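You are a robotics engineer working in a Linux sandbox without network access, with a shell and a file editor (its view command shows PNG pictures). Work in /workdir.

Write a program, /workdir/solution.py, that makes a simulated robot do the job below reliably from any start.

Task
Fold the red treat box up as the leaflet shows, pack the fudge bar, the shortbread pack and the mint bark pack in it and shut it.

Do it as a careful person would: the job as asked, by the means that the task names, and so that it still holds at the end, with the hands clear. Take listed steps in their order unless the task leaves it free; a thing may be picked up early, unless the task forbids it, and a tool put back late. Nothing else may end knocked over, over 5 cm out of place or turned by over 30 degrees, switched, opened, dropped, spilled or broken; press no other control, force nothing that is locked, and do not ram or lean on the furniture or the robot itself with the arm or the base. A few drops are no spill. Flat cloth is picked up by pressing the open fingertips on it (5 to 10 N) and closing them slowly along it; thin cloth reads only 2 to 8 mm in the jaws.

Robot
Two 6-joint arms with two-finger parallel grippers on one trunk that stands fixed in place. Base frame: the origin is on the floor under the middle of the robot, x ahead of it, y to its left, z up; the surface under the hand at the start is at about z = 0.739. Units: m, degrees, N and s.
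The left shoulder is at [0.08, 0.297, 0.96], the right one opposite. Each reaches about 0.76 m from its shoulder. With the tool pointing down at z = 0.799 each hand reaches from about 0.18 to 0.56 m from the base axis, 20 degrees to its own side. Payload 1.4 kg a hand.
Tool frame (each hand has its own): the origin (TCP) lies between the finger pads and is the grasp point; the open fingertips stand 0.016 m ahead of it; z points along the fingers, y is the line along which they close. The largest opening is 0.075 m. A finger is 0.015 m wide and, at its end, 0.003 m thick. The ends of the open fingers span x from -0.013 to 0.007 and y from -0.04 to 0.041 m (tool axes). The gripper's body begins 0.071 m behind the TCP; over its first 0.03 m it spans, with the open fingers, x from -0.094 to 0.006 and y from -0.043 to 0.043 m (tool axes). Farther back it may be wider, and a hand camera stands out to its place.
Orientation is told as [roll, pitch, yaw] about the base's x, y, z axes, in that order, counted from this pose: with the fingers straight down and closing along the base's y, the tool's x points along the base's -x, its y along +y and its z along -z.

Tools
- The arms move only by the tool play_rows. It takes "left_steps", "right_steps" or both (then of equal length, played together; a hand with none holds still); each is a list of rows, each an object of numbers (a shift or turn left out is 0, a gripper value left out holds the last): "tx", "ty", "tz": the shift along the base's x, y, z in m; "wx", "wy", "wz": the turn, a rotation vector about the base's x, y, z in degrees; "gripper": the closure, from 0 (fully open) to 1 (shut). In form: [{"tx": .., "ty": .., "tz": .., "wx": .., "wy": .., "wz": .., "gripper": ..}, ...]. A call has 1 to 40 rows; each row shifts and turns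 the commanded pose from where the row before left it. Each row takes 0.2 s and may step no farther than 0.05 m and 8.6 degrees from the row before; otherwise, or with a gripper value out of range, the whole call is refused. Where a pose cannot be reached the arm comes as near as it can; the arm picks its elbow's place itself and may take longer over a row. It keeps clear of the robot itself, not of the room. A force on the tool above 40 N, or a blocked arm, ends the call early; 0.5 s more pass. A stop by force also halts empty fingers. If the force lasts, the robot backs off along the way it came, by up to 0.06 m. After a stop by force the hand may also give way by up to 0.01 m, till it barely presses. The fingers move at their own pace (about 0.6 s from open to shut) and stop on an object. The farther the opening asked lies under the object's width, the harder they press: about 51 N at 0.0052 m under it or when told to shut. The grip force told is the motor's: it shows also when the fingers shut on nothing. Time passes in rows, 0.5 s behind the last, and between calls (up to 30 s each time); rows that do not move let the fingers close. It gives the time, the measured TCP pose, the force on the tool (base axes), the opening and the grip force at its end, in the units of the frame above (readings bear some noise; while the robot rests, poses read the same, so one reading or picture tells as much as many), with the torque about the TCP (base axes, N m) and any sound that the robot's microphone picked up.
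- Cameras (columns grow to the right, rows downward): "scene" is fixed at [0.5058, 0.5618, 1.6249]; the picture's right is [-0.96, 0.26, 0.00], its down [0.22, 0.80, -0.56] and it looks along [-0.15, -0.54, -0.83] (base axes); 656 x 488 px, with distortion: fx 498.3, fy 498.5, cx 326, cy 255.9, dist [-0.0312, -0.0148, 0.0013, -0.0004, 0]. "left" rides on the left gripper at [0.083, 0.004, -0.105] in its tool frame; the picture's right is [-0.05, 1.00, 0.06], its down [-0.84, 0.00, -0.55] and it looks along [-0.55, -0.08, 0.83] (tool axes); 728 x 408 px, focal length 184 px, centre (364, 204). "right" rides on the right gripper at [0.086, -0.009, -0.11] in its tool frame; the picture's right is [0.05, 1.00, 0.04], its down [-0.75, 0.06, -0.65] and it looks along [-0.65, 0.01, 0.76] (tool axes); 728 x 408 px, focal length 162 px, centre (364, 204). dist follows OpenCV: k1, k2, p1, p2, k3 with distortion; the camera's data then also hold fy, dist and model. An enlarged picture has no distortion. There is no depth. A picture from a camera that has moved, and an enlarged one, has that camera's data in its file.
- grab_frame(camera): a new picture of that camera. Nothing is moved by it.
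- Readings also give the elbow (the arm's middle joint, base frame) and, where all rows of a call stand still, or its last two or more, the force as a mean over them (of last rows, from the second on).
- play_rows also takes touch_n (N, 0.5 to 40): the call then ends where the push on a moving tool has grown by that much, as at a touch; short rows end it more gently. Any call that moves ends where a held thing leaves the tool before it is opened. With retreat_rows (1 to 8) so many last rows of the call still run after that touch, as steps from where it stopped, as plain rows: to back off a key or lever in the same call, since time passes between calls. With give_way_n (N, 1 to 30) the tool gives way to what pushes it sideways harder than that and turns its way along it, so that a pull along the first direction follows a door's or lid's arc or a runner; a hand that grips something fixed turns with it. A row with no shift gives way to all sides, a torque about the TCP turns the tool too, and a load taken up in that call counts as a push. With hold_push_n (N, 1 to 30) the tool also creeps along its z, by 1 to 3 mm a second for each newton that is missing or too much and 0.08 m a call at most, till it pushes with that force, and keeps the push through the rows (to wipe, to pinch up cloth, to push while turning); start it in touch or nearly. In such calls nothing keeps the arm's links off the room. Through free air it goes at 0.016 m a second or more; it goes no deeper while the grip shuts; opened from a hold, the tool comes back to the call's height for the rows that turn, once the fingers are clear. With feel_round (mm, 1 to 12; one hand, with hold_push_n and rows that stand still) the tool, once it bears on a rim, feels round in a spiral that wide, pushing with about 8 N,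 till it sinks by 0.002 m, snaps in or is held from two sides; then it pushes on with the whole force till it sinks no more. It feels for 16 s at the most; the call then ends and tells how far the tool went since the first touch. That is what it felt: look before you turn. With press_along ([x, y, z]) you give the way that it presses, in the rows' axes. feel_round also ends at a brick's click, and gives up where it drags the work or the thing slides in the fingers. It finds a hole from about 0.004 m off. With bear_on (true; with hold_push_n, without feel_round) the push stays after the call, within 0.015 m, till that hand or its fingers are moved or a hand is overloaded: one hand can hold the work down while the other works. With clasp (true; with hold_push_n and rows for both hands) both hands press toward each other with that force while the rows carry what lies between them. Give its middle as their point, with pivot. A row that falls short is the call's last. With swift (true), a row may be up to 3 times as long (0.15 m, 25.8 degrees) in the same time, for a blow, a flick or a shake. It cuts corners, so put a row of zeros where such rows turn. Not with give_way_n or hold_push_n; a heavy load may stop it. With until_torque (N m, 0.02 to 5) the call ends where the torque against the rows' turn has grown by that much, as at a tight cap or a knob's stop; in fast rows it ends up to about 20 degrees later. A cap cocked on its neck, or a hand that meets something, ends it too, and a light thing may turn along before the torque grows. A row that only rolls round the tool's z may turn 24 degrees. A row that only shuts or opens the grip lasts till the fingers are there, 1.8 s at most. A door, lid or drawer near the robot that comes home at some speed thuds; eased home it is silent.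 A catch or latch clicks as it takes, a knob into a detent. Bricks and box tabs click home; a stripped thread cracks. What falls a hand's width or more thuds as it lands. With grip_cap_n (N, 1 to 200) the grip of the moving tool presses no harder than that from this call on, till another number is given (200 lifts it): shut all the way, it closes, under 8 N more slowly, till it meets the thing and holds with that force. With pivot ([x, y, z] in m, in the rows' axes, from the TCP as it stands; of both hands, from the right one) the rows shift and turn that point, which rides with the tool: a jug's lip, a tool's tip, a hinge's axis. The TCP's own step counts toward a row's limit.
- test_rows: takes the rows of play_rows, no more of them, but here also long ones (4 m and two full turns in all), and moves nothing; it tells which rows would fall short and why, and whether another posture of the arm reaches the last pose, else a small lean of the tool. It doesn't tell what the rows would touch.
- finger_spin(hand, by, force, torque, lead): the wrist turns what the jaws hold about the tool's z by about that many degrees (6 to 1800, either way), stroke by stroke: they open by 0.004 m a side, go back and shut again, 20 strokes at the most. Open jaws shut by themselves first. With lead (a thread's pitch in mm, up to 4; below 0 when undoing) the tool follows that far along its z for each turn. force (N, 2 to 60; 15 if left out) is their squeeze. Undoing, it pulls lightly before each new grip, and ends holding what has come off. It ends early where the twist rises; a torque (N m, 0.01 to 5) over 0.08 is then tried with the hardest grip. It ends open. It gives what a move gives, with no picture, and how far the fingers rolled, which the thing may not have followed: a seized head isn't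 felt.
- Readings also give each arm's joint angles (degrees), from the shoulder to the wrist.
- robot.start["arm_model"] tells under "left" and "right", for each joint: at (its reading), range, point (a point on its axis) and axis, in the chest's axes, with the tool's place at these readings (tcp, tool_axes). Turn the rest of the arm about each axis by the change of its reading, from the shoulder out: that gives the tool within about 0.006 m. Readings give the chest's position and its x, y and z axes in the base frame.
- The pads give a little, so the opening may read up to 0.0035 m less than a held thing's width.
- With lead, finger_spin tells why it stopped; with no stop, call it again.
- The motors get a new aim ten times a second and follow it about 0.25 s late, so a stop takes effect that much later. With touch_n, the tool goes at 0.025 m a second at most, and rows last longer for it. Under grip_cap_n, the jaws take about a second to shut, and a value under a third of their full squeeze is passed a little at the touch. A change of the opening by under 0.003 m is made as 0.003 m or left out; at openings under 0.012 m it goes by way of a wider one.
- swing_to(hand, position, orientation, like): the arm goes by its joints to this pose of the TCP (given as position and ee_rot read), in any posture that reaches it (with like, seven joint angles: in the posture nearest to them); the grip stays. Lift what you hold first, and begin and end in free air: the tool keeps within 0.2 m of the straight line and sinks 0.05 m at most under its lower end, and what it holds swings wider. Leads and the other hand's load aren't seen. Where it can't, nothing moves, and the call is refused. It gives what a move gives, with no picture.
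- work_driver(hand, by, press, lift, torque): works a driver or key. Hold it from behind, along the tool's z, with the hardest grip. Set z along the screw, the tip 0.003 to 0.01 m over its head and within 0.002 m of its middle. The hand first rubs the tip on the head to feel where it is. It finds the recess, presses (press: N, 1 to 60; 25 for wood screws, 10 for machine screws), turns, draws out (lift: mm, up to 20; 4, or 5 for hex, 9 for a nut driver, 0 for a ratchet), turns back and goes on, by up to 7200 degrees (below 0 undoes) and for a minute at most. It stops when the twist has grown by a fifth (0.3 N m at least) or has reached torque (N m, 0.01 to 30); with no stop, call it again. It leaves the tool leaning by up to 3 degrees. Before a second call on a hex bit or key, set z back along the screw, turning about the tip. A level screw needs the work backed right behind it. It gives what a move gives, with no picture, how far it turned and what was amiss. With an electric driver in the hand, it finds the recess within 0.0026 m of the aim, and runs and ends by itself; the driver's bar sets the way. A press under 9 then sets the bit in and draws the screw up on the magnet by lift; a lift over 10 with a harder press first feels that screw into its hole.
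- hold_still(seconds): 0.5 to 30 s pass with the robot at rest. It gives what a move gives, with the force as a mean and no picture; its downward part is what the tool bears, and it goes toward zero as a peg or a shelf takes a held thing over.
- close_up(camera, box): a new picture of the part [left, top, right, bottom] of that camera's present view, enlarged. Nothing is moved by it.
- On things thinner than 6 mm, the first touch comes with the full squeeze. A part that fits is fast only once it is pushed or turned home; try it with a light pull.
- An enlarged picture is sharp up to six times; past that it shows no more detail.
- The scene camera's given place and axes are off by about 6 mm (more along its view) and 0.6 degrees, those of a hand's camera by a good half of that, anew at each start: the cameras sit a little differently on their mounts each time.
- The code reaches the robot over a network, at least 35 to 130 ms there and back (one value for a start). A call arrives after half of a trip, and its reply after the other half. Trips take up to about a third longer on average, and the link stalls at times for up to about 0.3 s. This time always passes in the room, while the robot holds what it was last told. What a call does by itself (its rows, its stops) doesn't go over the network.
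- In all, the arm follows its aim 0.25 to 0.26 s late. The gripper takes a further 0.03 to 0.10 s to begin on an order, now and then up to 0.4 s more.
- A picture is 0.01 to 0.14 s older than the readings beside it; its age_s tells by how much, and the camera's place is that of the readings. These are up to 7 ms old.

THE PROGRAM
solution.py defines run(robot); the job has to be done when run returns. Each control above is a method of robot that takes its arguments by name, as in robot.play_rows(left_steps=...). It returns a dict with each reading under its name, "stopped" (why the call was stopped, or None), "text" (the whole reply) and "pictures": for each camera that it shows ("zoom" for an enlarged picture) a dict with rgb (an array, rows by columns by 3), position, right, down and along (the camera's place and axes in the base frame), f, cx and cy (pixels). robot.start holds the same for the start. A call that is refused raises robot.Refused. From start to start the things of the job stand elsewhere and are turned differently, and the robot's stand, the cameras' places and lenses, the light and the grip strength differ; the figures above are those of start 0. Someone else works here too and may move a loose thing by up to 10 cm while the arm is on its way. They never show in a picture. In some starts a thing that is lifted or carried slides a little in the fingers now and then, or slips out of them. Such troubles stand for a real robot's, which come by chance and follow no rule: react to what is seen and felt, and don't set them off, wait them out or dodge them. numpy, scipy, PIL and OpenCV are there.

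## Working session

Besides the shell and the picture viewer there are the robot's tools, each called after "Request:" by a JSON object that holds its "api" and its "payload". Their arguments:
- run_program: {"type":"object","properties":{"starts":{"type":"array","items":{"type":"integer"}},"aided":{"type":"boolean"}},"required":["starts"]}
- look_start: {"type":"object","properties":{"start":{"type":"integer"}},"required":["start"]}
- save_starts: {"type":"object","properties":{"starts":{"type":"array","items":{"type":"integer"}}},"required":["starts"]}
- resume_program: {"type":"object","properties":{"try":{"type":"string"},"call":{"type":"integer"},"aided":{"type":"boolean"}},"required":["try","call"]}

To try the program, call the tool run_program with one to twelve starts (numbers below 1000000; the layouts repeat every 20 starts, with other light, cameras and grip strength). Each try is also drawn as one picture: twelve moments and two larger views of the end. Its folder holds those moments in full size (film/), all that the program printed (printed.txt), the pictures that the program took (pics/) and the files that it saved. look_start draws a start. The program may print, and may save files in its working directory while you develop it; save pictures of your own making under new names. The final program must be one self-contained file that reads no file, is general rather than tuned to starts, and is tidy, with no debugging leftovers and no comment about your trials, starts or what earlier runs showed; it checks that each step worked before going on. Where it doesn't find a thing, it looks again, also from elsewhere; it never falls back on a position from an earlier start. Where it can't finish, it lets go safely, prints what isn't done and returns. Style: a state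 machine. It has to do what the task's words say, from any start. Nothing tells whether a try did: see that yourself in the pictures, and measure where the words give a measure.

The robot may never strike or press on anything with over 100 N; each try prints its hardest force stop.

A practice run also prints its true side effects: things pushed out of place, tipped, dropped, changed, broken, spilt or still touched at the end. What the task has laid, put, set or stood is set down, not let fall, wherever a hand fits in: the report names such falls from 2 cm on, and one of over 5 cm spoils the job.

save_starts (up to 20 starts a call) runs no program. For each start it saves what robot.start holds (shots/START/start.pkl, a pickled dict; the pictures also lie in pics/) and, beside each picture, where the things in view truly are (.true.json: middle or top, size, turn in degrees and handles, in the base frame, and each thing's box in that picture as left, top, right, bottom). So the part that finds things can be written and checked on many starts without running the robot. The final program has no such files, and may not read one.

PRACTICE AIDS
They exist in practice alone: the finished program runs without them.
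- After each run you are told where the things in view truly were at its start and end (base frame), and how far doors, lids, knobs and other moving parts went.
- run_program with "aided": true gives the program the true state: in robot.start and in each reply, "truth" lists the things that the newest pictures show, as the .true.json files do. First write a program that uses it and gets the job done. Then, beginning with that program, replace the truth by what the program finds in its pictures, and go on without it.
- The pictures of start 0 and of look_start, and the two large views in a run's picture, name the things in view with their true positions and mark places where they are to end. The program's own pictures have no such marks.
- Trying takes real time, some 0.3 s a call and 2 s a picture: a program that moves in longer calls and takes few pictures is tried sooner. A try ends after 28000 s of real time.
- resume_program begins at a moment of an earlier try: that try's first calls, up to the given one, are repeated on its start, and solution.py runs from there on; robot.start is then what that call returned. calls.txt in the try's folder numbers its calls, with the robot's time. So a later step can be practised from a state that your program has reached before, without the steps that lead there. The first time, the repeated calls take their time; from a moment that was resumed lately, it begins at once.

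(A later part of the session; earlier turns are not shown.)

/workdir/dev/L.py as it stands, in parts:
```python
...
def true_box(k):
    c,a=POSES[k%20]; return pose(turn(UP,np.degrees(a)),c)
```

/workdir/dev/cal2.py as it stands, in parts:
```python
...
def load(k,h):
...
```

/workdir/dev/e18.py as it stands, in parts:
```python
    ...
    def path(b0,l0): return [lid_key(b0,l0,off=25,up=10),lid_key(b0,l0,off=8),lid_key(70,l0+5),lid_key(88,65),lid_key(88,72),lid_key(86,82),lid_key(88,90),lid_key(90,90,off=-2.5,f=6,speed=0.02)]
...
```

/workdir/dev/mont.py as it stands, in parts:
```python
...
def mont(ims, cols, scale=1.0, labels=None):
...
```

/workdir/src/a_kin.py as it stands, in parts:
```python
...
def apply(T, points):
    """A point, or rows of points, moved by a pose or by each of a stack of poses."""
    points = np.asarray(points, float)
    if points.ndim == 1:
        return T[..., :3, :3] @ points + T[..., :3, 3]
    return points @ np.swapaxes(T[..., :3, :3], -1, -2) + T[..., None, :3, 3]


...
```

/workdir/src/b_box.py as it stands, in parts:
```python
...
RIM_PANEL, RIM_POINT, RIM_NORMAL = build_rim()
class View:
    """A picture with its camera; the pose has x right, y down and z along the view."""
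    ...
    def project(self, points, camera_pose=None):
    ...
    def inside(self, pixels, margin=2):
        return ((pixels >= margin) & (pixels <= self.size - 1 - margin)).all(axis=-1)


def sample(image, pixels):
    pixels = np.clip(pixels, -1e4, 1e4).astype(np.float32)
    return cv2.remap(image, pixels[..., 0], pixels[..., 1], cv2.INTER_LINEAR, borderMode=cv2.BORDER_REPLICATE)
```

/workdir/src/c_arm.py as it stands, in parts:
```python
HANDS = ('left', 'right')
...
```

```bash
cd /workdir && cat dev/mk.py dev/go.sh dev/show.sh dev/dry.py dev/L.py dev/mont.py dev/scan.py dev/calvals.py; ls shots/1 shots/1/pics; cat shots/1/pics/*scene*.true.json | head -c 3500
```

```text
import sys,glob,pickle,json,numpy as np
src=''.join(open(f).read() for f in sorted(glob.glob('/workdir/src/[a-f]*.py')))
st=pickle.load(open('/workdir/shots/1/start.pkl','rb')); st.pop('text')
for p in st['pictures'].values():
    sh=p['rgb'].shape
    for k in list(p): p[k]=p[k].tolist() if isinstance(p[k],np.ndarray) and k!='rgb' else p[k]
    p['rgb']=f'@@np.zeros({sh},np.uint8)@@'
src+=open('/workdir/dev/calvals.py').read()+'START0='+repr(st).replace("'@@",'').replace("@@'",'')+'\n'
if len(sys.argv)>2:
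    R=glob.glob(f'/workdir/runs/{sys.argv[2]}*')[0]; b=open(f'{R}/mark_{sys.argv[3]}.pkl','rb').read(); m=pickle.loads(b); src+='RES='+repr(b)+'\n'
    print(R,[l for l in open(R+'/calls.txt') if abs(float(l.split()[1])-m['t'])<0.11 and 'play' in l])
src+=open('/workdir/dev/x1.py').read()
for e in sys.argv[1].split(','): src+=open(f'/workdir/dev/{e}.py').read()
open('/workdir/solution.py','w').write(src)
#!/bin/bash
cd /workdir; python3 dev/mk.py "$@"; python3 dev/dry.py 2>&1 | grep -E '^plan|^call|^Trouble|^dry|Error|line .* in run' | cut -c1-200
#!/bin/bash
cd /workdir; R=$(ls -d runs/* | tail -1); echo $R; cat $R/out.txt; ls $R/s[0-9]*.png >/dev/null 2>&1 && python3 dev/mont.py dev/a.png ${1:-3} ${2:-0.7} $R/s[0-9]*.png; true
"dry run of solution.py (experiments): kinematics and clearance only"
import pickle,os,sys,numpy as np
os.makedirs('/tmp/dry',exist_ok=True); os.chdir('/tmp/dry'); G={'__name__':'__main__'}; exec(compile(open('/workdir/solution.py').read(),'/workdir/solution.py','exec'),G); os.chdir('/tmp/dry')
from scipy.spatial.transform import Rotation
class R:
    def __init__(s):
        s.start=pickle.load(open('/workdir/shots/1/start.pkl','rb')); s.start['truth']=[{'name':'red treat box','centre':[0.365,0.037,0.74],'yaw':-179,'tilt':0}]
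        s.A={h:G['Arm'](h,s.start) for h in G['HANDS']}; s.T={h:pickle.loads(G['RES'])[h][0] if 'RES' in G else a.reading.copy() for h,a in s.A.items()}; s.n=0; s.w=[9,9,9]
    def play_rows(s,**k):
        s.n+=1; w=[9,9,9]
        for i in range(max(len(k.get(h+'_steps',[])) for h in s.T)):
            for h in s.T:
                if h+'_steps' in k:
                    r=k[h+'_steps'][i]; s.T[h][:3,3]+=[r.get(a,0) for a in('tx','ty','tz')]; s.T[h][:3,:3]=G['rotvec_matrix'](np.radians([r.get(a,0) for a in('wx','wy','wz')]))@s.T[h][:3,:3]
            Q={h:s.A[h].chain.solve(s.T[h]) for h in s.T}; E=[G['limb_ends'](s.A[h].chain,Q[h][0]) for h in s.T]
            w=np.minimum(w,[min(q[1] for q in Q.values()),G['arms_clearance'](*E),min(G['trunk_clearance'](e) for e in E)])
        if w[0]<0.02 or w[1]<0.01 or w[2]<0.003: print('call',s.n,'room %.1f deg arms %.0f trunk %.0f'%(w[0]*57.3,w[1]*1000,w[2]*1000))
        r=dict(s.start,stopped=None,text='time')
        for h,T in s.T.items(): r[h+'_position']=T[:3,3].tolist(); r[h+'_ee_rot']=Rotation.from_matrix(T[:3,:3]@G['TOOL_DOWN']).as_euler('xyz',degrees=True).tolist()
        return r
    Refused=KeyError
    def swing_to(s,**k): return s.hold_still()
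    def hold_still(s,**k): return s.play_rows(left_steps=[{}])
    def close_up(s,**k): return {'pictures':{'zoom':s.start['pictures']['scene']}}
    def grab_frame(s,**k): return s.start
_read=G['Arm'].read
def read(a,r):
    _read(a,r)
    if hasattr(a,'jaws'): a.q=a.aim; a.opening=a.jaws
G['Arm'].read=read
r_=R(); G['DRY']=True
if 'RES' in G: r_.start['truth']=[]
try: G['run'](r_); print('dry ok')
finally: print(*[l for l in open('/tmp/dry/out.txt') if l.startswith('plan')],sep='',end='')
import sys,glob,pickle,json
sys.path.insert(0,'/workdir/dev')
from mont import mont
for f in sorted(glob.glob('/workdir/src/*.py')): exec(compile(open(f).read(),f,'exec'))
np.set_printoptions(precision=2, suppress=True, linewidth=200)
POSES=pickle.load(open('/workdir/dev/poses.pkl','rb'))
def true_box(k):
    c,a=POSES[k%20]; return pose(turn(UP,np.degrees(a)),c)
import cv2, numpy as np, sys
def mont(ims, cols, scale=1.0, labels=None):
    h=max(i.shape[0] for i in ims); w=max(i.shape[1] for i in ims)
    rows=(len(ims)+cols-1)//cols
    out=np.zeros((rows*h,cols*w,3),np.uint8)
    for k,i in enumerate(ims):
        i=i.copy()
        if labels: cv2.putText(i,str(labels[k]),(5,25),0,0.8,(0,255,255),2)
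        out[k//cols*h:k//cols*h+i.shape[0],k%cols*w:k%cols*w+i.shape[1]]=i
    if scale!=1: out=cv2.resize(out,None,fx=scale,fy=scale,interpolation=cv2.INTER_AREA)
    return out
if __name__=='__main__':
    out=sys.argv[1]; cols=int(sys.argv[2]); sc=float(sys.argv[3]); fs=sys.argv[4:]
    import os
    cv2.imwrite(out,mont([cv2.imread(f) for f in fs],cols,sc,[os.path.basename(f)[:-4] for f in fs]))
"offline: feasibility of a step over box poses. usage: scan.py 'call' 'angles dict' xs ys yaws"
import sys,os,pickle,numpy as np
os.makedirs('/tmp/dry',exist_ok=True); os.chdir('/tmp/dry'); G={'__name__':'__main__'}; src=open('/workdir/solution.py').read()
exec(compile(src,'/workdir/solution.py','exec'),G); G.pop('RES',None)
class R: start=pickle.load(open('/workdir/shots/1/start.pkl','rb'))
class Done(Exception): pass
x=G['X'](R); x.obstacles=lambda:[]
for a in x.arms.values(): a.errors=a.ERROR_MEAN.copy()
def duet(w,h=None,hands=G['HANDS'],quiet=False,together=False):
    raise Done(x.planner.duet(w,h,together) if h else [x.planner.solo(w,hands)])
x.duet=duet; G['x']=x
for yaw in eval(sys.argv[5]):
  for y in eval(sys.argv[4]):
    o=[]
    for X in eval(sys.argv[3]):
        x.angles.clear(); x.angles.update(eval(sys.argv[2],{'TRAY':{k:90 for k in G['PANELS'] if k[:4] not in('wing','flap','lid') and k!='back'}})); x.box=G['pose'](G['turn'](G['UP'],yaw),[X,y,0.74])
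        try: eval(sys.argv[1],G)
        except Done as d: o.append('%5.1f '%sum(p.merit for p in d.args[0])+''.join(p.hand[0]+(G['I'](p.attitude[:,2]*10)+G['I'](p.attitude[:,0]*10))*(len(sys.argv)>6) for p in d.args[0]))
        except G['Trouble']: o.append('   -    ')
    print('yaw',yaw,'y',y,*o,sep='\t',flush=True)

CAL={'right': ([0.0027050707468603825, 0.0024443716452809774, -0.0022964839681305954, 9.607961957451937e-05, -0.011392607909568322, -1.2814437165673112e-05, -0.00014303189575473716, 0.00011988617495734604, -0.003222008308126136, 0.002586473038222033, 0.010402196284614095, -0.006015067613661668, 1.3753994691192942e-24, 0.00039403105471900015, 0.0023317807424509257, 0.007237146868310777, 0.00928622908257863, 0.011346299226769684, -0.003078709064638091, 0.003929762245690531, 0.000736967174207204, 0.0023867086483263097, -0.0022742258913857165, -0.0017214473578536973, 0.0, 0.0, 0.0, 0.0, 0.0, 0.0], [0.0027286406361381626, -0.003807438821210899, -0.00015718423923578439]), 'left': ([0.003663359088836389, 0.001399421688133918, -0.0029613153215414523, -0.0012755140402749211, -0.028407231833233664, 0.000951746993434607, -0.01105970352899055, 0.00790539826666573, -8.718863248845714e-06, 0.0072031194577148565, -0.03597123341123328, 0.022864165375400723, -3.331094341156448e-24, 0.001254534301093289, 0.0009533215260777387, 0.009831585739608654, 0.01328688305748899, 0.009934900555748695, -0.003845088658181111, -0.0034235881779281045, 0.005999854479381063, 0.007983031819020625, 0.0008587886704346675, -0.009005639374854872, 0.0, 0.0, 0.0, 0.0, 0.0, 0.0], [0.0035371512206754897, 0.004002100904007222, -0.006069816478300656])}
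shots/1:
pics
start.pkl

shots/1/pics:
000_left.json
000_left.png
000_left.true.json
000_right.json
000_right.png
000_right.true.json
000_scene.json
000_scene.png
000_scene.true.json
{"time_s": 0.0, "things": [{"name": "red treat box", "centre": [0.365, 0.037, 0.74], "size": [0.173, 0.183, 0.003], "yaw": -179.0, "tilt": 0, "foot_top_z": [0.739, 0.742], "box": [278, 224, 390, 295]}, {"name": "fudge bar", "centre": [0.206, 0.441, 0.749], "size": [0.095, 0.038, 0.02], "yaw": -117.0, "tilt": 0, "foot_top_z": [0.739, 0.759], "box": [210, 158, 237, 184]}, {"name": "red treat box inside", "top": [0.365, 0.035, 0.742], "size": [0.146, 0.146], "yaw": -179.0}, {"name": "shortbread pack", "centre": [0.525, 0.138, 0.748], "size": [0.102, 0.041, 0.019], "yaw": -92.0, "tilt": 0, "foot_top_z": [0.739, 0.758], "box": [373, 198, 406, 231]}, {"name": "mint bark pack", "centre": [0.586, -0.322, 0.748], "size": [0.102, 0.041, 0.019], "yaw": 9.0, "tilt": 0, "foot_top_z": [0.739, 0.758], "box": [498, 339, 567, 386]}, {"name": "red treat box wall top", "centre": [0.363, 0.181, 0.74], "moves": "turns", "axis": [1.0, 0.01, 0.0], "pivot": [0.363, 0.177, 0.74], "now": -0.0, "shut_open": [90.0, 0.0], "box": [273, 212, 349, 226]}, {"name": "red treat box front wall", "centre": [0.363, 0.153, 0.74], "moves": "turns", "axis": [1.0, 0.01, 0.0], "pivot": [0.363, 0.128, 0.74], "now": -0.0, "shut_open": [90.0, 0.0], "box": [273, 212, 357, 239]}, {"name": "red treat box inner wall", "centre": [0.362, 0.208, 0.74], "handles": [[0.362, 0.224, 0.74]], "moves": "turns", "axis": [1.0, 0.01, 0.0], "pivot": [0.363, 0.184, 0.74], "now": 0.0, "shut_open": [90.0, 0.0], "box": [270, 201, 348, 224]}, {"name": "red treat box right front ear", "centre": [0.252, 0.153, 0.74], "handles": [[0.256, 0.175, 0.74]], "moves": "turns",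 "axis": [1.0, 0.01, 0.0], "pivot": [0.252, 0.123, 0.74], "now": -0.0, "shut_open": [90.0, 0.0], "box": [252, 224, 277, 243]}, {"name": "red treat box left front ear", "centre": [0.474, 0.156, 0.74], "handles": [[0.464, 0.178, 0.74]], "moves": "turns", "axis": [1.0, 0.01, 0.0], "pivot": [0.475, 0.126, 0.74], "now": -0.0, "shut_open": [90.0, 0.0], "box": [350, 208, 378, 225]}, {"name": "red treat box right back ear", "centre": [0.255, -0.081, 0.74], "handles": [[0.26, -0.101, 0.74]], "moves": "turns", "axis": [-1.0, -0.01, 0.0], "pivot": [0.254, -0.053, 0.74], "now": 0.0, "shut_open": [90.0, 0.0], "box": [274, 295, 306, 320]}, {"name": "red treat box right side", "centre": [0.253, 0.035, 0.74], "moves": "turns", "axis": [-0.01, 1.0, 0.0], "pivot": [0.278, 0.036, 0.74], "now": 0.0, "shut_open": [90.0, 0.0], "box": [255, 240, 299, 301]}, {"name": "red treat box back wall", "centre": [0.366, -0.08, 0.74], "moves": "turns", "axis": [-1.0, -0.01, 0.0], "pivot": [0.366, -0.055, 0.74], "now": -0.0, "shut_open": [90.0, 0.0], "box": [300, 276, 400, 314]}, {"name": "red treat box left side", "centre": [0.476, 0.038, 0.74], "moves": "turns", "axis": [0.01, -1.0, 0.0], "pivot": [0.451, 0.038, 0.74], "now": 0.0, "shut_open": [90.0, 0.0], "box": [358, 222, 413, 276]}, {"name": "red treat box right lid wing", "centre": [0.267, -0.195, 0.74], "handles": [[0.253, -0.207, 0.74]], "moves": "turns", "axis": [-0.01, 1.0, 0.0], "pivot": [0.286, -0.192, 0.74], "now": 0.0, "shut_open": [90.0, 0.0], "box": [294, 315, 339, 387]}, {"name": "red treat box lid", "centre": [0.368, -0.191, 0.74], "moves": "turns", "axis": [-1.0, -0.01, 0.0], "pivot": [0.367, -0.104, 0.74], "now": 0.0, "shut_open": [90.0, 0.0], "box": [309, 294, 441, 390]}]}
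```

```bash
cd /workdir && cat dev/cal1.py dev/cal3.py dev/cal4.py | cut -c1-260; cat dev/e1.py | cut -c1-260; ls runs/006_start1 runs/072_start1; df -h . | tail -1; du -sh runs shots
```

```text
from L import *
from scipy.optimize import least_squares
def redness(rgb):
    f=cv2.GaussianBlur(rgb.astype(np.float32),(0,0),0.7)+6
    return np.log(f[...,0]/f[...,1])
def fit(view,B):
    red=redness(view.rgb); f=view.rgb.astype(np.float32); lin=f[...,0]-f[...,1]
    T=view.pose.copy()
    ctr=view.project(apply(B,np.array([[u,v,0] for u in np.arange(-.06,.061,.02) for v in np.arange(-.15,.3,.02)])))
    ctr=ctr[view.inside(ctr)]
    lev=np.percentile(sample(red,ctr[None])[0],70)
    m=np.clip((red/lev-0.45)/0.3,0,1)
    for rng_ in (30,20,12,8,5,3,3,3):
        N=RIM_NORMAL@B[:3,:3].T
        P=apply(B,RIM_POINT+[0,0,0.0015])
        px=view.project(P,T); tn=view.project(P+np.cross(UP,N)*0.001,T)-px
        n=np.stack([tn[:,1],-tn[:,0]],1); n/=np.linalg.norm(n,axis=1,keepdims=True)+1e-9
        n*=np.sign(((view.project(P+N*0.001,T)-px)*n).sum(1))[:,None]
        s=np.arange(-rng_-4,rng_+4.01,0.5)
        L=px[:,None]+n[:,None]*s[None,:,None]
        prof=sample(m,L)
        k=np.r_[np.ones(8),0,-np.ones(8)]/8
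        sc=cv2.filter2D(prof,-1,k[None].astype(np.float32))[:,8:-8]*(1-0.3*np.abs(s[8:-8])/rng_)
        i=sc.argmax(1); ok=(sc.max(1)>0.5)&view.inside(px+n*s[8:-8][i][:,None],5)
        pl=sample(lin,L); g=np.maximum(pl[:,:-1]-pl[:,1:],0)**2; sm=(s[1:]+s[:-1])/2
        g=g*(np.abs(sm[None]-s[8:-8][i][:,None])<2.6)
        d=(g*sm).sum(1)/(g.sum(1)+1e-6)
        tgt=px+n*d[:,None]
        def mk(x): return pose(rotvec_matrix(x[3:])@T[:3,:3],T[:3,3]+x[:3])
        def res(x):
            X=mk(x)
            return np.r_[((view.project(P[ok],X)-tgt[ok])*n[ok]).sum(1),gap(view.pose,X)/([.01]*3+[.08]*3)*rng_/8]
        r=least_squares(res,np.zeros(6),loss='cauchy',f_scale=rng_/8,x_scale=0.01)
        T=mk(r.x)
    e=r.fun[:-6]
    cov=np.linalg.inv(r.jac.T@r.jac)*0.3**2
    return T,(np.abs(e)<0.7).sum(),np.median(np.abs(e)),np.sqrt(np.diag(cov)),(P[ok][np.abs(e)<1],tgt[ok][np.abs(e)<1],n[ok][np.abs(e)<1])
if __name__=='__main__':
  for k in (1,11,12,18):
    start,data,last=pickle.load(open(f'runs/006_start{k}/log.pkl','rb'))
    B=true_box(k); out=[];ims=[]
    for h,X,r,pic in data:
        v=View(pic)
        try: T,n,e,sd,obs=fit(v,B)
        except Exception as ex: print('fail'); continue
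        out.append((h,X,r,v.told,T,n,e,sd,obs,pic))
        im=v.rgb[...,::-1].copy()
        for X_,col in ((v.told,(255,255,0)),(T,(0,255,0))):
            for p in v.project(apply(B,RIM_POINT+[0,0,.0015]),X_):
                if v.inside(p): cv2.circle(im,(int(p[0]+.5),int(p[1]+.5)),1,col,-1)
        ims.append(im)
    print(k,[o[5] for o in out].__repr__().replace('np.int64','').replace('(','').replace(')',''),np.median([o[6] for o in out]),np.median([o[7] for o in out],0)*1000)
    pickle.dump((start,out),open(f'dev/cal{k}.pkl','wb'))
    if k==1: cv2.imwrite('dev/a.png',mont(ims[::8],2,0.9))
from cal2 import *
for k in (1,11,12,18):
  for h in ('left','right'):
    if (k,h)==(18,'right'): continue
    ch,D=load(k,h)
    print('==',k,h,len(D))
    for model in ('b','b+g','b+g+rot','b+g+gain','b+g+sg','b+g+dq'):
        def res(x,full=False):
            E=[]
            for d in D:
                dq=x[:6]+('+g' in model)*x[12:18]*d['g']
                if 'gain' in model: dq=dq+x[18:24]*(d['q']-np.radians([40,30,80,60,90,0]))
                if 'sg' in model: dq=dq+x[18:24]*np.tanh(d['g']/0.05)
                if 'dq' in model: dq=dq+x[18:24]*(d['qc']-d['q'])*57
                mount=inverse(d['M'])@d['told']
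                T=pose(rotvec_matrix(x[18:21]*('rot' in model)),x[24:27])@ch.forward(d['q']+dq)
                Tt=d['true']@inverse(mount@pose(rotvec_matrix(x[9:12]),x[6:9]))
                E.append(gap(T,Tt))
            E=np.array(E)
            if full: return E
            return np.r_[(E/([.0005]*3+[.002]*3)).ravel(),x[:6]/0.05,x[6:9]/0.004,x[9:12]/0.007,x[12:]/0.03]
        r=least_squares(res,np.zeros(27),x_scale=0.01,loss='soft_l1',f_scale=2)
        E=res(r.x,True); s=1.48*np.median(np.abs(E),0)
        x=r.x
        print(f'{model:9s}',s[:3]*1000,np.degrees(s[3:]),*([np.degrees(x[:6]),x[6:9]*1000,np.degrees(x[9:12]),np.degrees(x[12:18]),x[24:]*1000] if model=='b+g' else [np.degrees(x[18:24])] if len(model)>5 else []))
from cal2 import *
def tips(pic,M):
    v=View(pic); f=cv2.GaussianBlur(v.rgb.astype(np.float32),(0,0),1)+6; red=np.log(f[...,0]/f[...,1])
    m=(red<0.5*(np.percentile(red,70)+np.percentile(red,5))).astype(np.uint8)
    n,lab,st,ce=cv2.connectedComponentsWithStats(m); out=[]; two=sorted(1+np.argsort(-st[1:,4])[:2],key=lambda i:ce[i,0])
    for sg in (1,-1):
        P=np.array([0.0058,sg*0.0387,0.0155])
        l=two[sg>0]
        d=unit(v.project(apply(M,P))-v.project(apply(M,P-[0,0,0.01])))
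        yx=np.argwhere(lab==l)[:,::-1]; s=yx@d; c=yx[s>s.max()-3].mean(0); c=c+d*(s.max()+0.5-c@d)
        out.append((P,c))
    r=least_squares(lambda x:np.concatenate([v.project(apply(M,P+x))-c for P,c in out]),np.zeros(3),x_scale=0.001)
    print('finger',r.x*1000,r.fun); return r.x
start,data=pickle.load(open('runs/007_start1/log.pkl','rb'))
CAL={}
for h,i in (('right',7),('left',9)):
    fs=tips(data[i][1],read_pose(data[i][0],h))
    a=Arm(h,start); ch,D=load(1,h)
    def res(x):
        e=a.ERROR_MEAN+np.r_[x,np.zeros(6)]*a.ERROR_SPREAD
        Mt=pose(rotvec_matrix(e[21:24])@a.mount[:3,:3],a.mount[:3,3]+e[18:21]); P=np.array([0.0058,0,0.0155])
        return np.r_[np.concatenate([gap(a.wrist_pose(d['q'],e),d['true']@inverse(Mt))/([.0007]*3+[.003]*3) for d in D]),np.tile((apply(Mt@inverse(a.mount),P+fs)-P)/0.0004,2),x]
    r=least_squares(res,np.zeros(24),loss='soft_l1',f_scale=2); print(h,r.x,np.std(r.fun[:-24].reshape(-1,6),0))
    CAL[h]=((a.ERROR_MEAN+np.r_[r.x,np.zeros(6)]*a.ERROR_SPREAD).tolist(),fs.tolist())
open('dev/calvals.py','w').write('\nCAL='+repr(CAL)+'\n')

def run(robot):
    b=Bot(robot); sc=robot.start['pictures']['scene']
    b.go(down(0.3,0.35,0.95),down(0.35,-0.1,0.9))
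    b.go(right=down(0.35,-0.1,0.9),wait=3)
    b.go(right=down(0.35,-0.1,0.9),wait=10)
    for yaw in (-90,-45,0,45,90,135):
        b.go(right=down(0.40,-0.1,0.80,yaw+12),grip=0 if yaw%90==0 else 1,wait=2)
        r=b.snap('scene',around(sc,[0.40,-0.1,0.89],0.3))
    print(r['text'], r.keys())
    r=b.snap('right')
    print(r['text'], r.keys())
    b.go(right=down(0.40,-0.1,0.80,0),grip=0)
    r=b.snap('right')
    for d in ([1,0,0],[0,1,0],[0,0,1]):
        for sg in (1,-1):
            for k in range(4):
                T=b.cmd['right'].copy(); T[:3,3]+=np.array(d)*sg*0.003
                b.go(right=T)
    b.save()
runs/006_start1:
calls.txt
film
film.png
log.pkl
pics
printed.txt
solution.py

runs/072_start1:
calls.txt
film
film.png
log.pkl
mark_shut.pkl
out.txt
pics
printed.txt
s01_tuck.pkl
s01_tuck.png
s02_down.pkl
s02_down.png
s03_shut.pkl
s03_shut.png
solution.py
/dev/vda        252G  2.7G   79G   4% /
899M	runs
78M	shots
```

```bash
cd /workdir && python3 dev/mont.py dev/a.png 2 1 shots/0/pics/000_scene.png shots/9/pics/000_scene.png shots/0/pics/000_left.png shots/0/pics/000_right.png
```

```text
(no output)
```

View /workdir/dev/a.png

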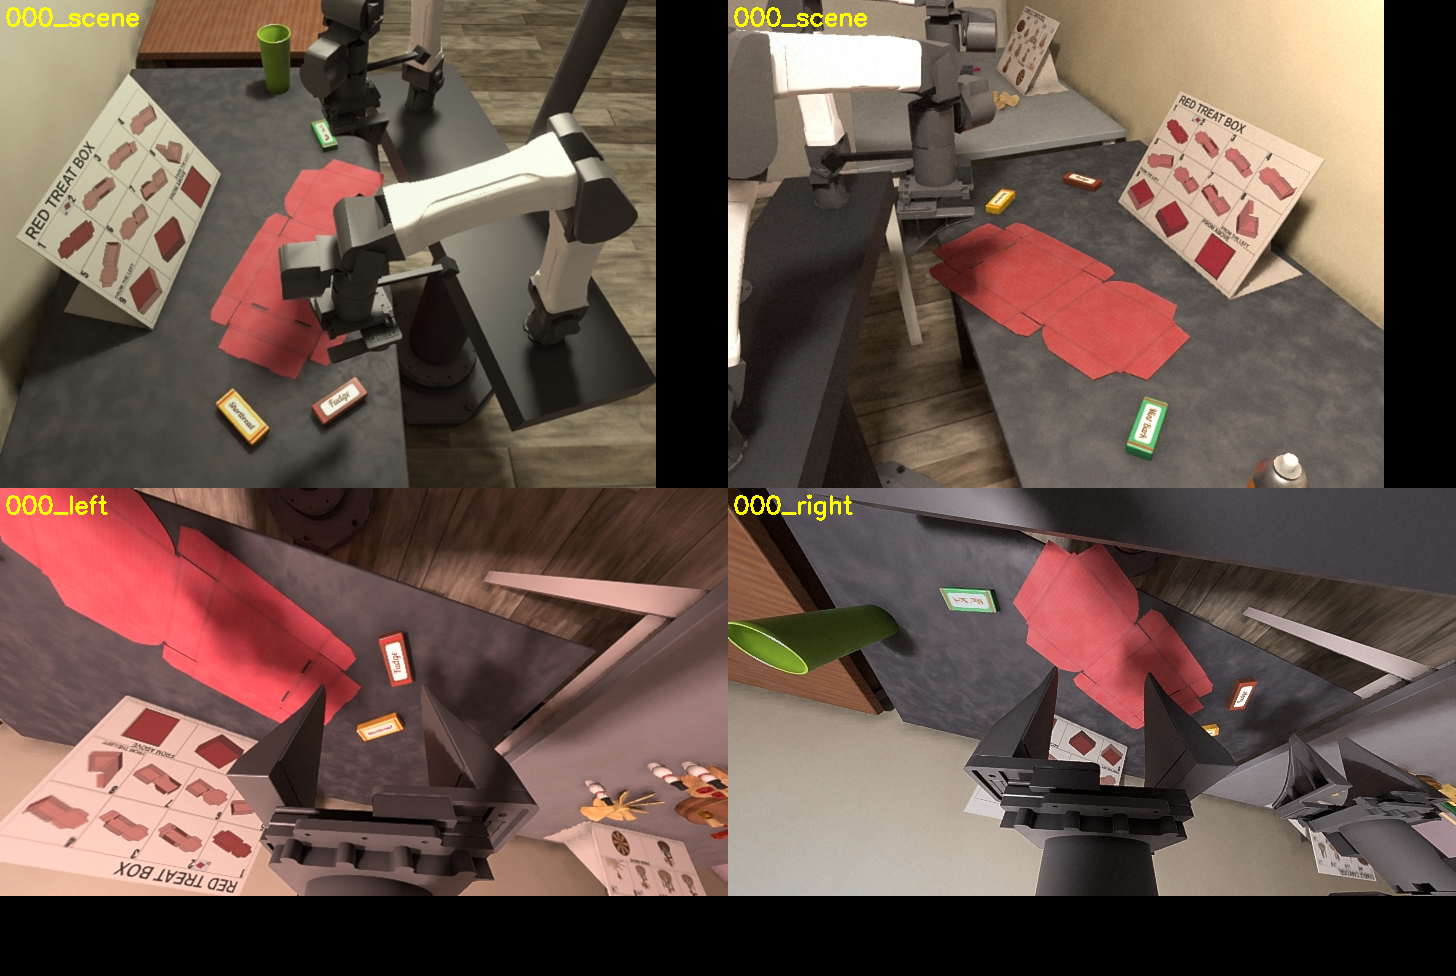

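```bash
cd /workdir && ls runs/0[3-7]*/s[0-9]*.pkl | sed 's/runs\///; s/_start1\//:/; s/.pkl//' | tr '\n' ' '; python3 dev/mont.py dev/a.png 2 1 runs/054*/s01*.png runs/064*/s01*.png runs/068*/s01*.png runs/072*/s03*.png
```

```text
030:s01_trouble 031:s01_trouble 032:s01_trouble 033:s01_end 034:s01_ears 034:s02_up 034:s03_roll 034:s04_front 035:s01_up 035:s02_roll 035:s03_front 036:s01_iron 036:s02_trouble 037:s01_up 037:s02_roll 037:s03_front 038:s01_ears 038:s02_trouble 039:s01_trouble 040:s01_up 040:s02_roll 040:s03_front 041:s01_roll 041:s02_front 042:s01_roll 042:s02_front 043:s01_end 044:s01_trouble 045:s01_wing 045:s02_wing 045:s03_flap 046:s01_wing 046:s02_trouble 047:s01_wing 047:s02_flap 050:s01_begin 050:s02_trouble 051:s01_end 054:s01_end 055:s01_ears 055:s02_roll 055:s03_front 056:s01_roll 056:s02_front 057:s01_roll 057:s02_pinch 057:s03_front 058:s01_loose 058:s02_up 058:s03_grip 058:s04_10N 058:s05_22N 058:s06_open 059:s01_up 059:s02_grip 059:s03_trouble 060:s01_up 060:s02_grip 060:s03_light 060:s04_12N 060:s05_19N 060:s06_26N 060:s07_open 060:s08_up 060:s09_grip 060:s10_light 060:s11_12N 060:s12_19N 060:s13_26N 060:s14_open 061:s01_open 061:s02_tilt 061:s03_grip 061:s04_18 061:s05_25 061:s06_sq8 061:s07_20N 061:s08_open 062:s01_slid 062:s02_11 062:s03_5N 062:s04_15N 062:s05_sc 062:s06_w7 062:s07_26N 062:s08_w11 062:s09_open 063:s01_slid 063:s02_11 063:s03_5N 063:s04_15N 063:s05_sc 063:s06_w7 063:s07_26N 063:s08_w11 063:s09_open 064:s01_pinch 064:s02_front 064:s03_lid 065:s01_up 065:s02_rest 065:s03_trouble 066:s01_stand 066:s02_rest 066:s03_packed 066:s04_packed 066:s05_mid 066:s06_shut 067:s01_trouble 068:s01_trouble 069:s01_tuck 069:s02_down 069:s03_shut 069:s04_shut 070:s01_down 070:s02_shut 071:s01_down 071:s02_shut 072:s01_tuck 072:s02_down 072:s03_shut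 
```

View /workdir/dev/a.png

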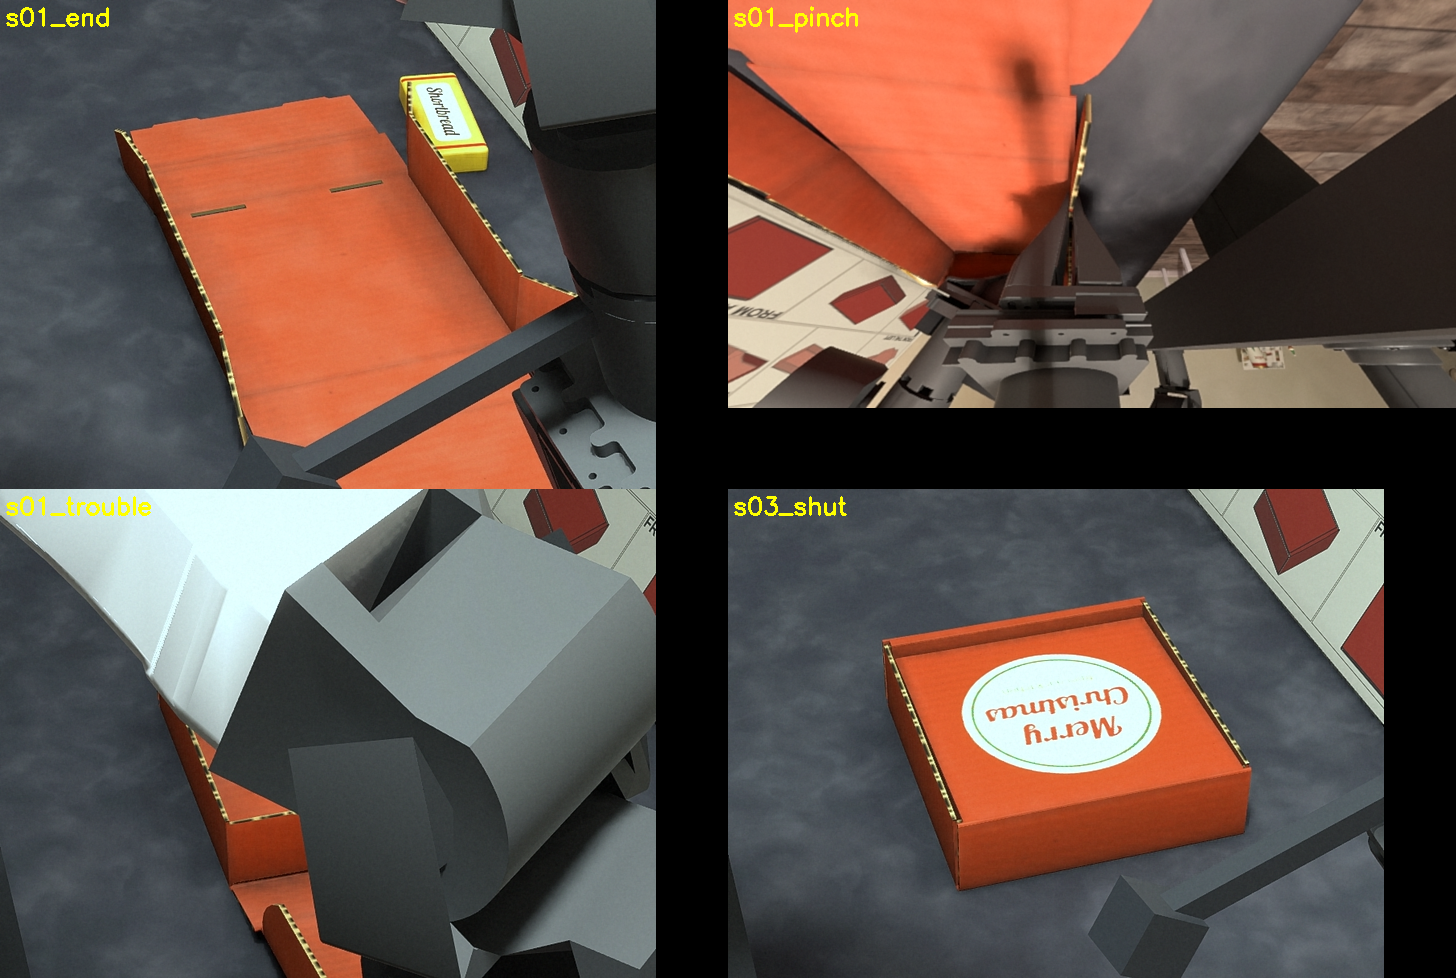

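```bash
cd /workdir && cat > /tmp/t.py <<'E'
import json,glob,collections
C=collections.Counter()
for k in range(20):
    N={}
    for f in glob.glob(f'shots/{k}/pics/*.true.json'):
        for t in json.load(open(f))['things']: N[t['name']]=t
    o=[(n,t.get('centre',t.get('top')),t.get('size'),t.get('yaw')) for n,t in N.items() if not n.startswith('red treat') and n not in('fudge bar','shortbread pack','mint bark pack')]
    print(k,o,[(n[0],[round(x*100) for x in N[n]['centre'][:2]],int(N[n]['yaw'])) for n in ('fudge bar','shortbread pack','mint bark pack') if n in N])
E
python3 /tmp/t.py; tail -20 runs/072_start1/printed.txt; python3 - <<'E'
import pickle,numpy as np
for k in range(0,20,2):
    s=pickle.load(open(f'/workdir/shots/{k}/start.pkl','rb')); print(k,s['left_position'],s['right_position'],s['chest position'])
print(s.keys())
E
```

```text
0 [] [('f', [42, 30], -160), ('s', [59, 28], 120), ('m', [27, -37], -85)]
1 [] [('f', [21, 44], -117), ('s', [52, 14], -92), ('m', [59, -32], 9)]
2 [] [('f', [34, 70], -114), ('s', [40, 52], -37), ('m', [44, -25], 144)]
3 [] [('f', [64, -7], -170), ('s', [58, 66], 27), ('m', [36, 60], 179)]
4 [] [('f', [38, -27], -125), ('s', [33, 58], 92), ('m', [23, 58], -10)]
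5 [] [('f', [31, -48], -73), ('s', [53, 28], -159), ('m', [31, 31], 44)]
6 [] [('f', [56, 33], 70), ('s', [26, 42], 155), ('m', [66, -36], 22)]
7 [] [('f', [37, 24], -141), ('s', [69, 20], 79), ('m', [27, -46], 151)]
8 [] [('f', [9, 68], -60), ('s', [70, -9], 37), ('m', [37, 76], 93)]
9 [] [('f', [63, 54], -41), ('s', [41, 46], -118), ('m', [59, -24], -121)]
10 [] [('f', [41, 34], -162), ('s', [31, -40], -109), ('m', [74, 37], -44)]
11 [] [('f', [64, 12], -117), ('s', [26, -32], 33), ('m', [52, 32], -44)]
12 [('green cup', [0.24, -0.594, 0.825], [0.084, 0.082, 0.165], -90.0)] [('f', [30, 35], 14), ('s', [28, -37], -159), ('m', [42, 46], -40)]
13 [] [('f', [58, 21], 48), ('s', [72, 6], 31), ('m', [33, -50], 126)]
14 [] [('f', [42, 55], -126), ('s', [58, 51], 117), ('m', [34, -28], 62)]
15 [] [('f', [39, 32], -75), ('s', [21, -54], 167), ('m', [54, 26], -123)]
16 [] [('f', [47, -37], -177), ('s', [46, 31], 84), ('m', [38, 35], -115)]
17 [] [('f', [42, 30], 118), ('s', [50, 28], 117), ('m', [38, -51], 122)]
18 [] [('f', [55, 34], -110), ('s', [36, -53], -149), ('m', [36, 26], -6)]
19 [] [('f', [34, 30], -21), ('s', [55, 25], -60), ('m', [51, -47], 100)]
0 [0.3571, 0.2579, 0.9487] [0.2527, -0.0978, 1.0064] [-0.0001, 0.0, 0.9599]
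2 [0.2621, 0.3566, 0.9892] [0.2694, 0.0129, 0.9516] [0.0001, 0.0001, 0.9602]
4 [0.186, 0.6258, 0.9405] [0.268, 0.0308, 0.9443] [0.0001, 0.0001, 0.96]
6 [0.3118, 0.2439, 1.0084] [0.269, -0.0373, 0.9938] [0.0, -0.0001, 0.9601]
8 [0.1859, 0.6229, 0.9584] [0.2685, 0.026, 0.9858] [0.0001, -0.0, 0.96]
10 [0.3323, 0.2082, 0.9838] [0.2635, -0.0605, 0.9564] [-0.0, -0.0001, 0.96]
12 [0.3345, 0.2106, 0.9539] [0.361, -0.4676, 0.9532] [0.0001, 0.0001, 0.9598]
14 [0.1759, 0.5268, 1.0138] [0.2689, 0.0006, 0.9501] [0.0001, -0.0002, 0.9601]
16 [0.2988, 0.1511, 0.9985] [0.2683, -0.054, 0.9811] [-0.0, -0.0001, 0.9599]
18 [0.3479, 0.1877, 0.9476] [0.3094, -0.1242, 0.9754] [-0.0, -0.0001, 0.9601]
dict_keys(['stopped', 'text', 'time', 'left_position', 'left_ee_rot', 'left_contact_force', 'left_moment', 'left_opening', 'left_gripper_force', 'left_joint angles', 'left_elbow', 'right_position', 'right_ee_rot', 'right_contact_force', 'right_moment', 'right_opening', 'right_gripper_force', 'right_joint angles', 'right_elbow', 'chest position', 'chest axes', 'pictures', 'arm_model'])
```

```bash
cd /workdir && cat > /tmp/t.py <<'E'
import sys; sys.path.insert(0,'dev')
from L import *
ims=[]
xs=np.arange(1.0,0,-0.005); ys=np.arange(1.0,-0.9,-0.005)
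G=np.stack(np.broadcast_arrays(xs[:,None],ys[None],0.74),-1)
def px(p): return int((1-p[1])/0.005),int((1-p[0])/0.005)
for k in range(20):
    s=pickle.load(open(f'shots/{k}/start.pkl','rb')); v=View(s['pictures']['scene']); P=v.project(G)
    im=sample(v.rgb,P)*v.inside(P)[...,None].astype(np.uint8); im=np.ascontiguousarray(im[...,::-1])
    for p in apply(true_box(k),RIM_POINT[::2]): cv2.circle(im,px(p),0,(255,255,0),-1)
    for y in (.3,-.3): cv2.circle(im,px((.06,y)),3,(0,255,0),-1); cv2.circle(im,px((.06,y)),124,(0,160,0),1)
    ims.append(im)
cv2.imwrite('dev/a.png',mont(ims,4,1,list(range(20))))
E
python3 /tmp/t.py
```

```text
(no output)
```

View /workdir/dev/a.png

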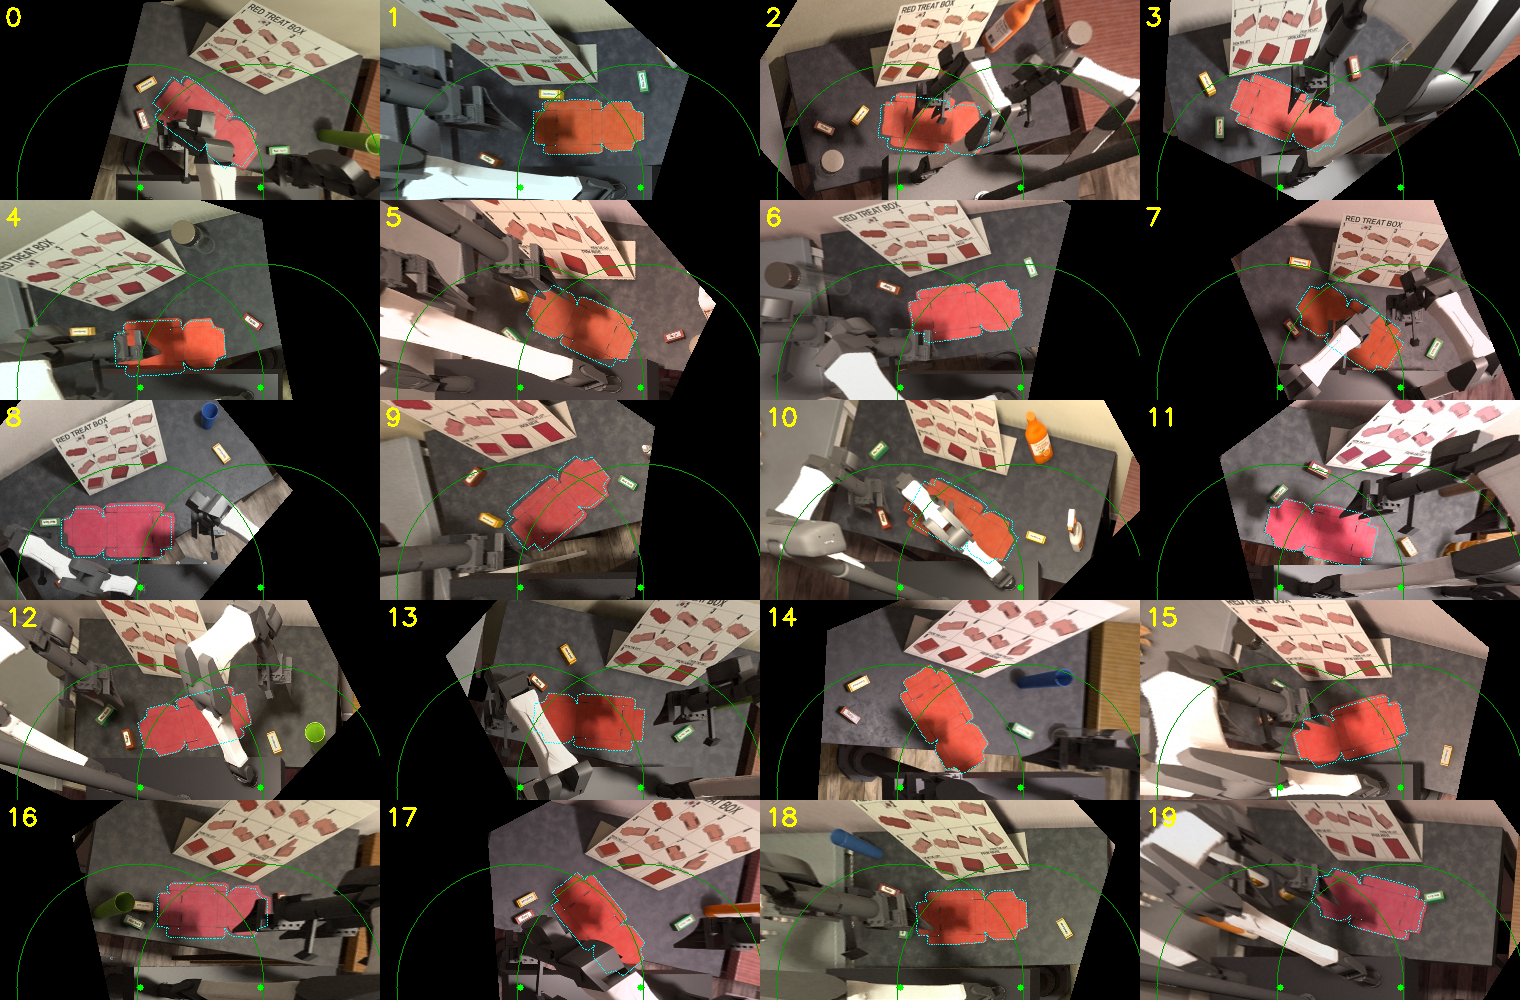

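```bash
cd /workdir && python3 dev/mont.py dev/a.png 3 0.75 runs/064*/s03*.png runs/055*/s01*.png runs/066*/s03*.png
```

```text
(no output)
```

View /workdir/dev/a.png

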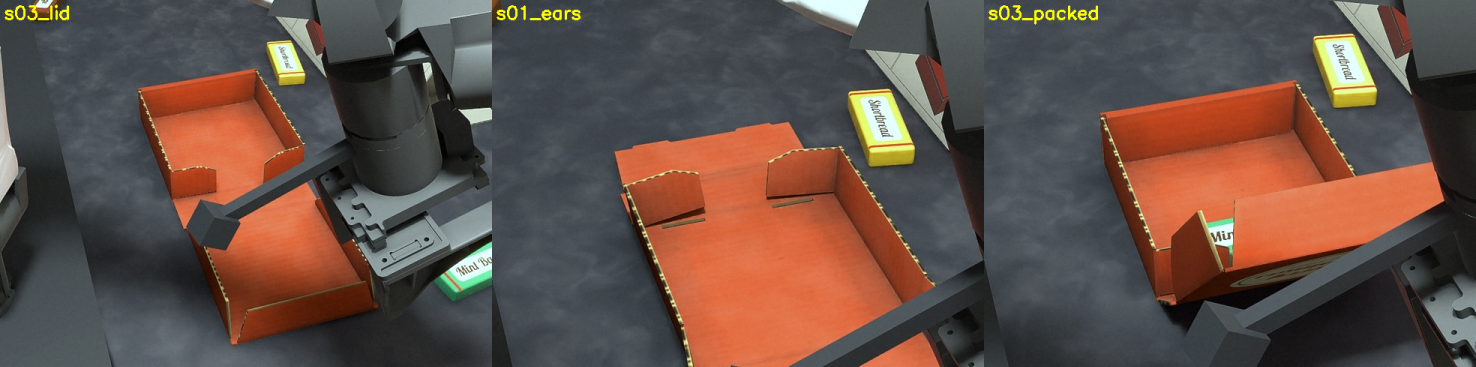

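```bash
cd /workdir && cat > /tmp/t.py <<'E'
import sys; sys.path.insert(0,'dev')
from L import *
for k in (1,11,12,18):
    start,data,last=pickle.load(open(f'runs/006_start{k}/log.pkl','rb')); B=true_box(k)
    pin=apply(B,np.array([[u,v,0] for u in np.arange(-.06,.061,.01) for v in np.arange(-.15,.3,.01)])); pout=apply(B,RIM_POINT+RIM_NORMAL*0.05)
    print(k,len(data),[sum(d[0]==h for d in data) for h in HANDS])
    for h,X,r,pic in data[::11]:
        v=View(pic); o=[]
        for P in (pin,pout):
            p=v.project(P); p=p[v.inside(p)]; c=sample(v.rgb,p[None])[0].astype(float); o+=[np.median(c,0),np.percentile(np.log((c[:,0]+3)/(c[:,1]+3)),[25,50,90])]
        print(' ',h[0],*o)
E
python3 /tmp/t.py
```

```text
1 48 [24, 24]
  l [245. 109.  79.] [0.73 0.77 0.82] [81. 69. 71.] [0.12 0.14 0.32]
  l [249. 113.  83.] [0.75 0.77 0.84] [98.  85.5 84. ] [0.12 0.14 0.74]
  l [216.  96.  69.] [0.73 0.77 0.83] [71.5 62.  55.5] [0.12 0.18 0.4 ]
  r [1. 1. 0.] [0.   0.   0.22] [22. 15. 13.] [0.   0.1  0.29]
  r [250. 113.  74.] [0.71 0.75 0.81] [90. 82. 76.] [0.07 0.09 0.7 ]
11 48 [24, 24]
  l [204. 110. 124.] [0.55 0.59 0.71] [61.5 75.5 69. ] [-0.09  0.    0.61]
  l [217. 117. 132.] [0.57 0.61 0.82] [42. 50. 52.] [-0.12  0.11  0.58]
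  l [215. 114. 129.] [-0.06  0.54  0.62] [84. 92. 93.] [-0.12 -0.08  0.23]
  r [229.  84. 103.] [0.76 0.86 1.19] [119.  97. 103.] [0.11 0.31 0.68]
  r [254. 109. 131.] [0.77 0.82 1.13] [131. 109. 118.] [0.1  0.12 0.6 ]
12 48 [24, 24]
  l [211.  95.  80.] [0.75 0.78 0.84] [100.  84.  70.] [0.1  0.16 0.64]
  l [50. 29. 22.] [0.34 0.72 0.99] [93. 83. 70.] [0.1  0.11 0.38]
  l [101.  35.  28.] [0.33 0.75 0.96] [104.  91.  77.] [0.1  0.11 0.38]
  r [104.   41.5  31.5] [0.75 0.81 0.94] [96. 71. 53.] [0.05 0.09 0.71]
  r [177.  78.  62.] [0.69 0.78 0.88] [72.  64.  52.5] [0.05 0.08 0.43]
18 48 [24, 24]
  l [232.  84.  62.] [0.64 0.89 1.04] [88. 76. 70.] [0.09 0.13 0.23]
  l [108.  32.  21.] [0.25 0.54 1.22] [98. 88. 80.] [0.09 0.11 0.31]
  l [228.  81.  59.] [0.79 0.9  1.1 ] [98.  75.5 62. ] [0.09 0.15 0.93]
  r [244.   92.   65.5] [0.92 0.96 1.01] [42. 33. 25.] [0.03 0.11 0.67]
  r [254. 103.  75.] [0.77 0.84 0.94] [97. 93. 75.] [0.02 0.03 0.29]
```

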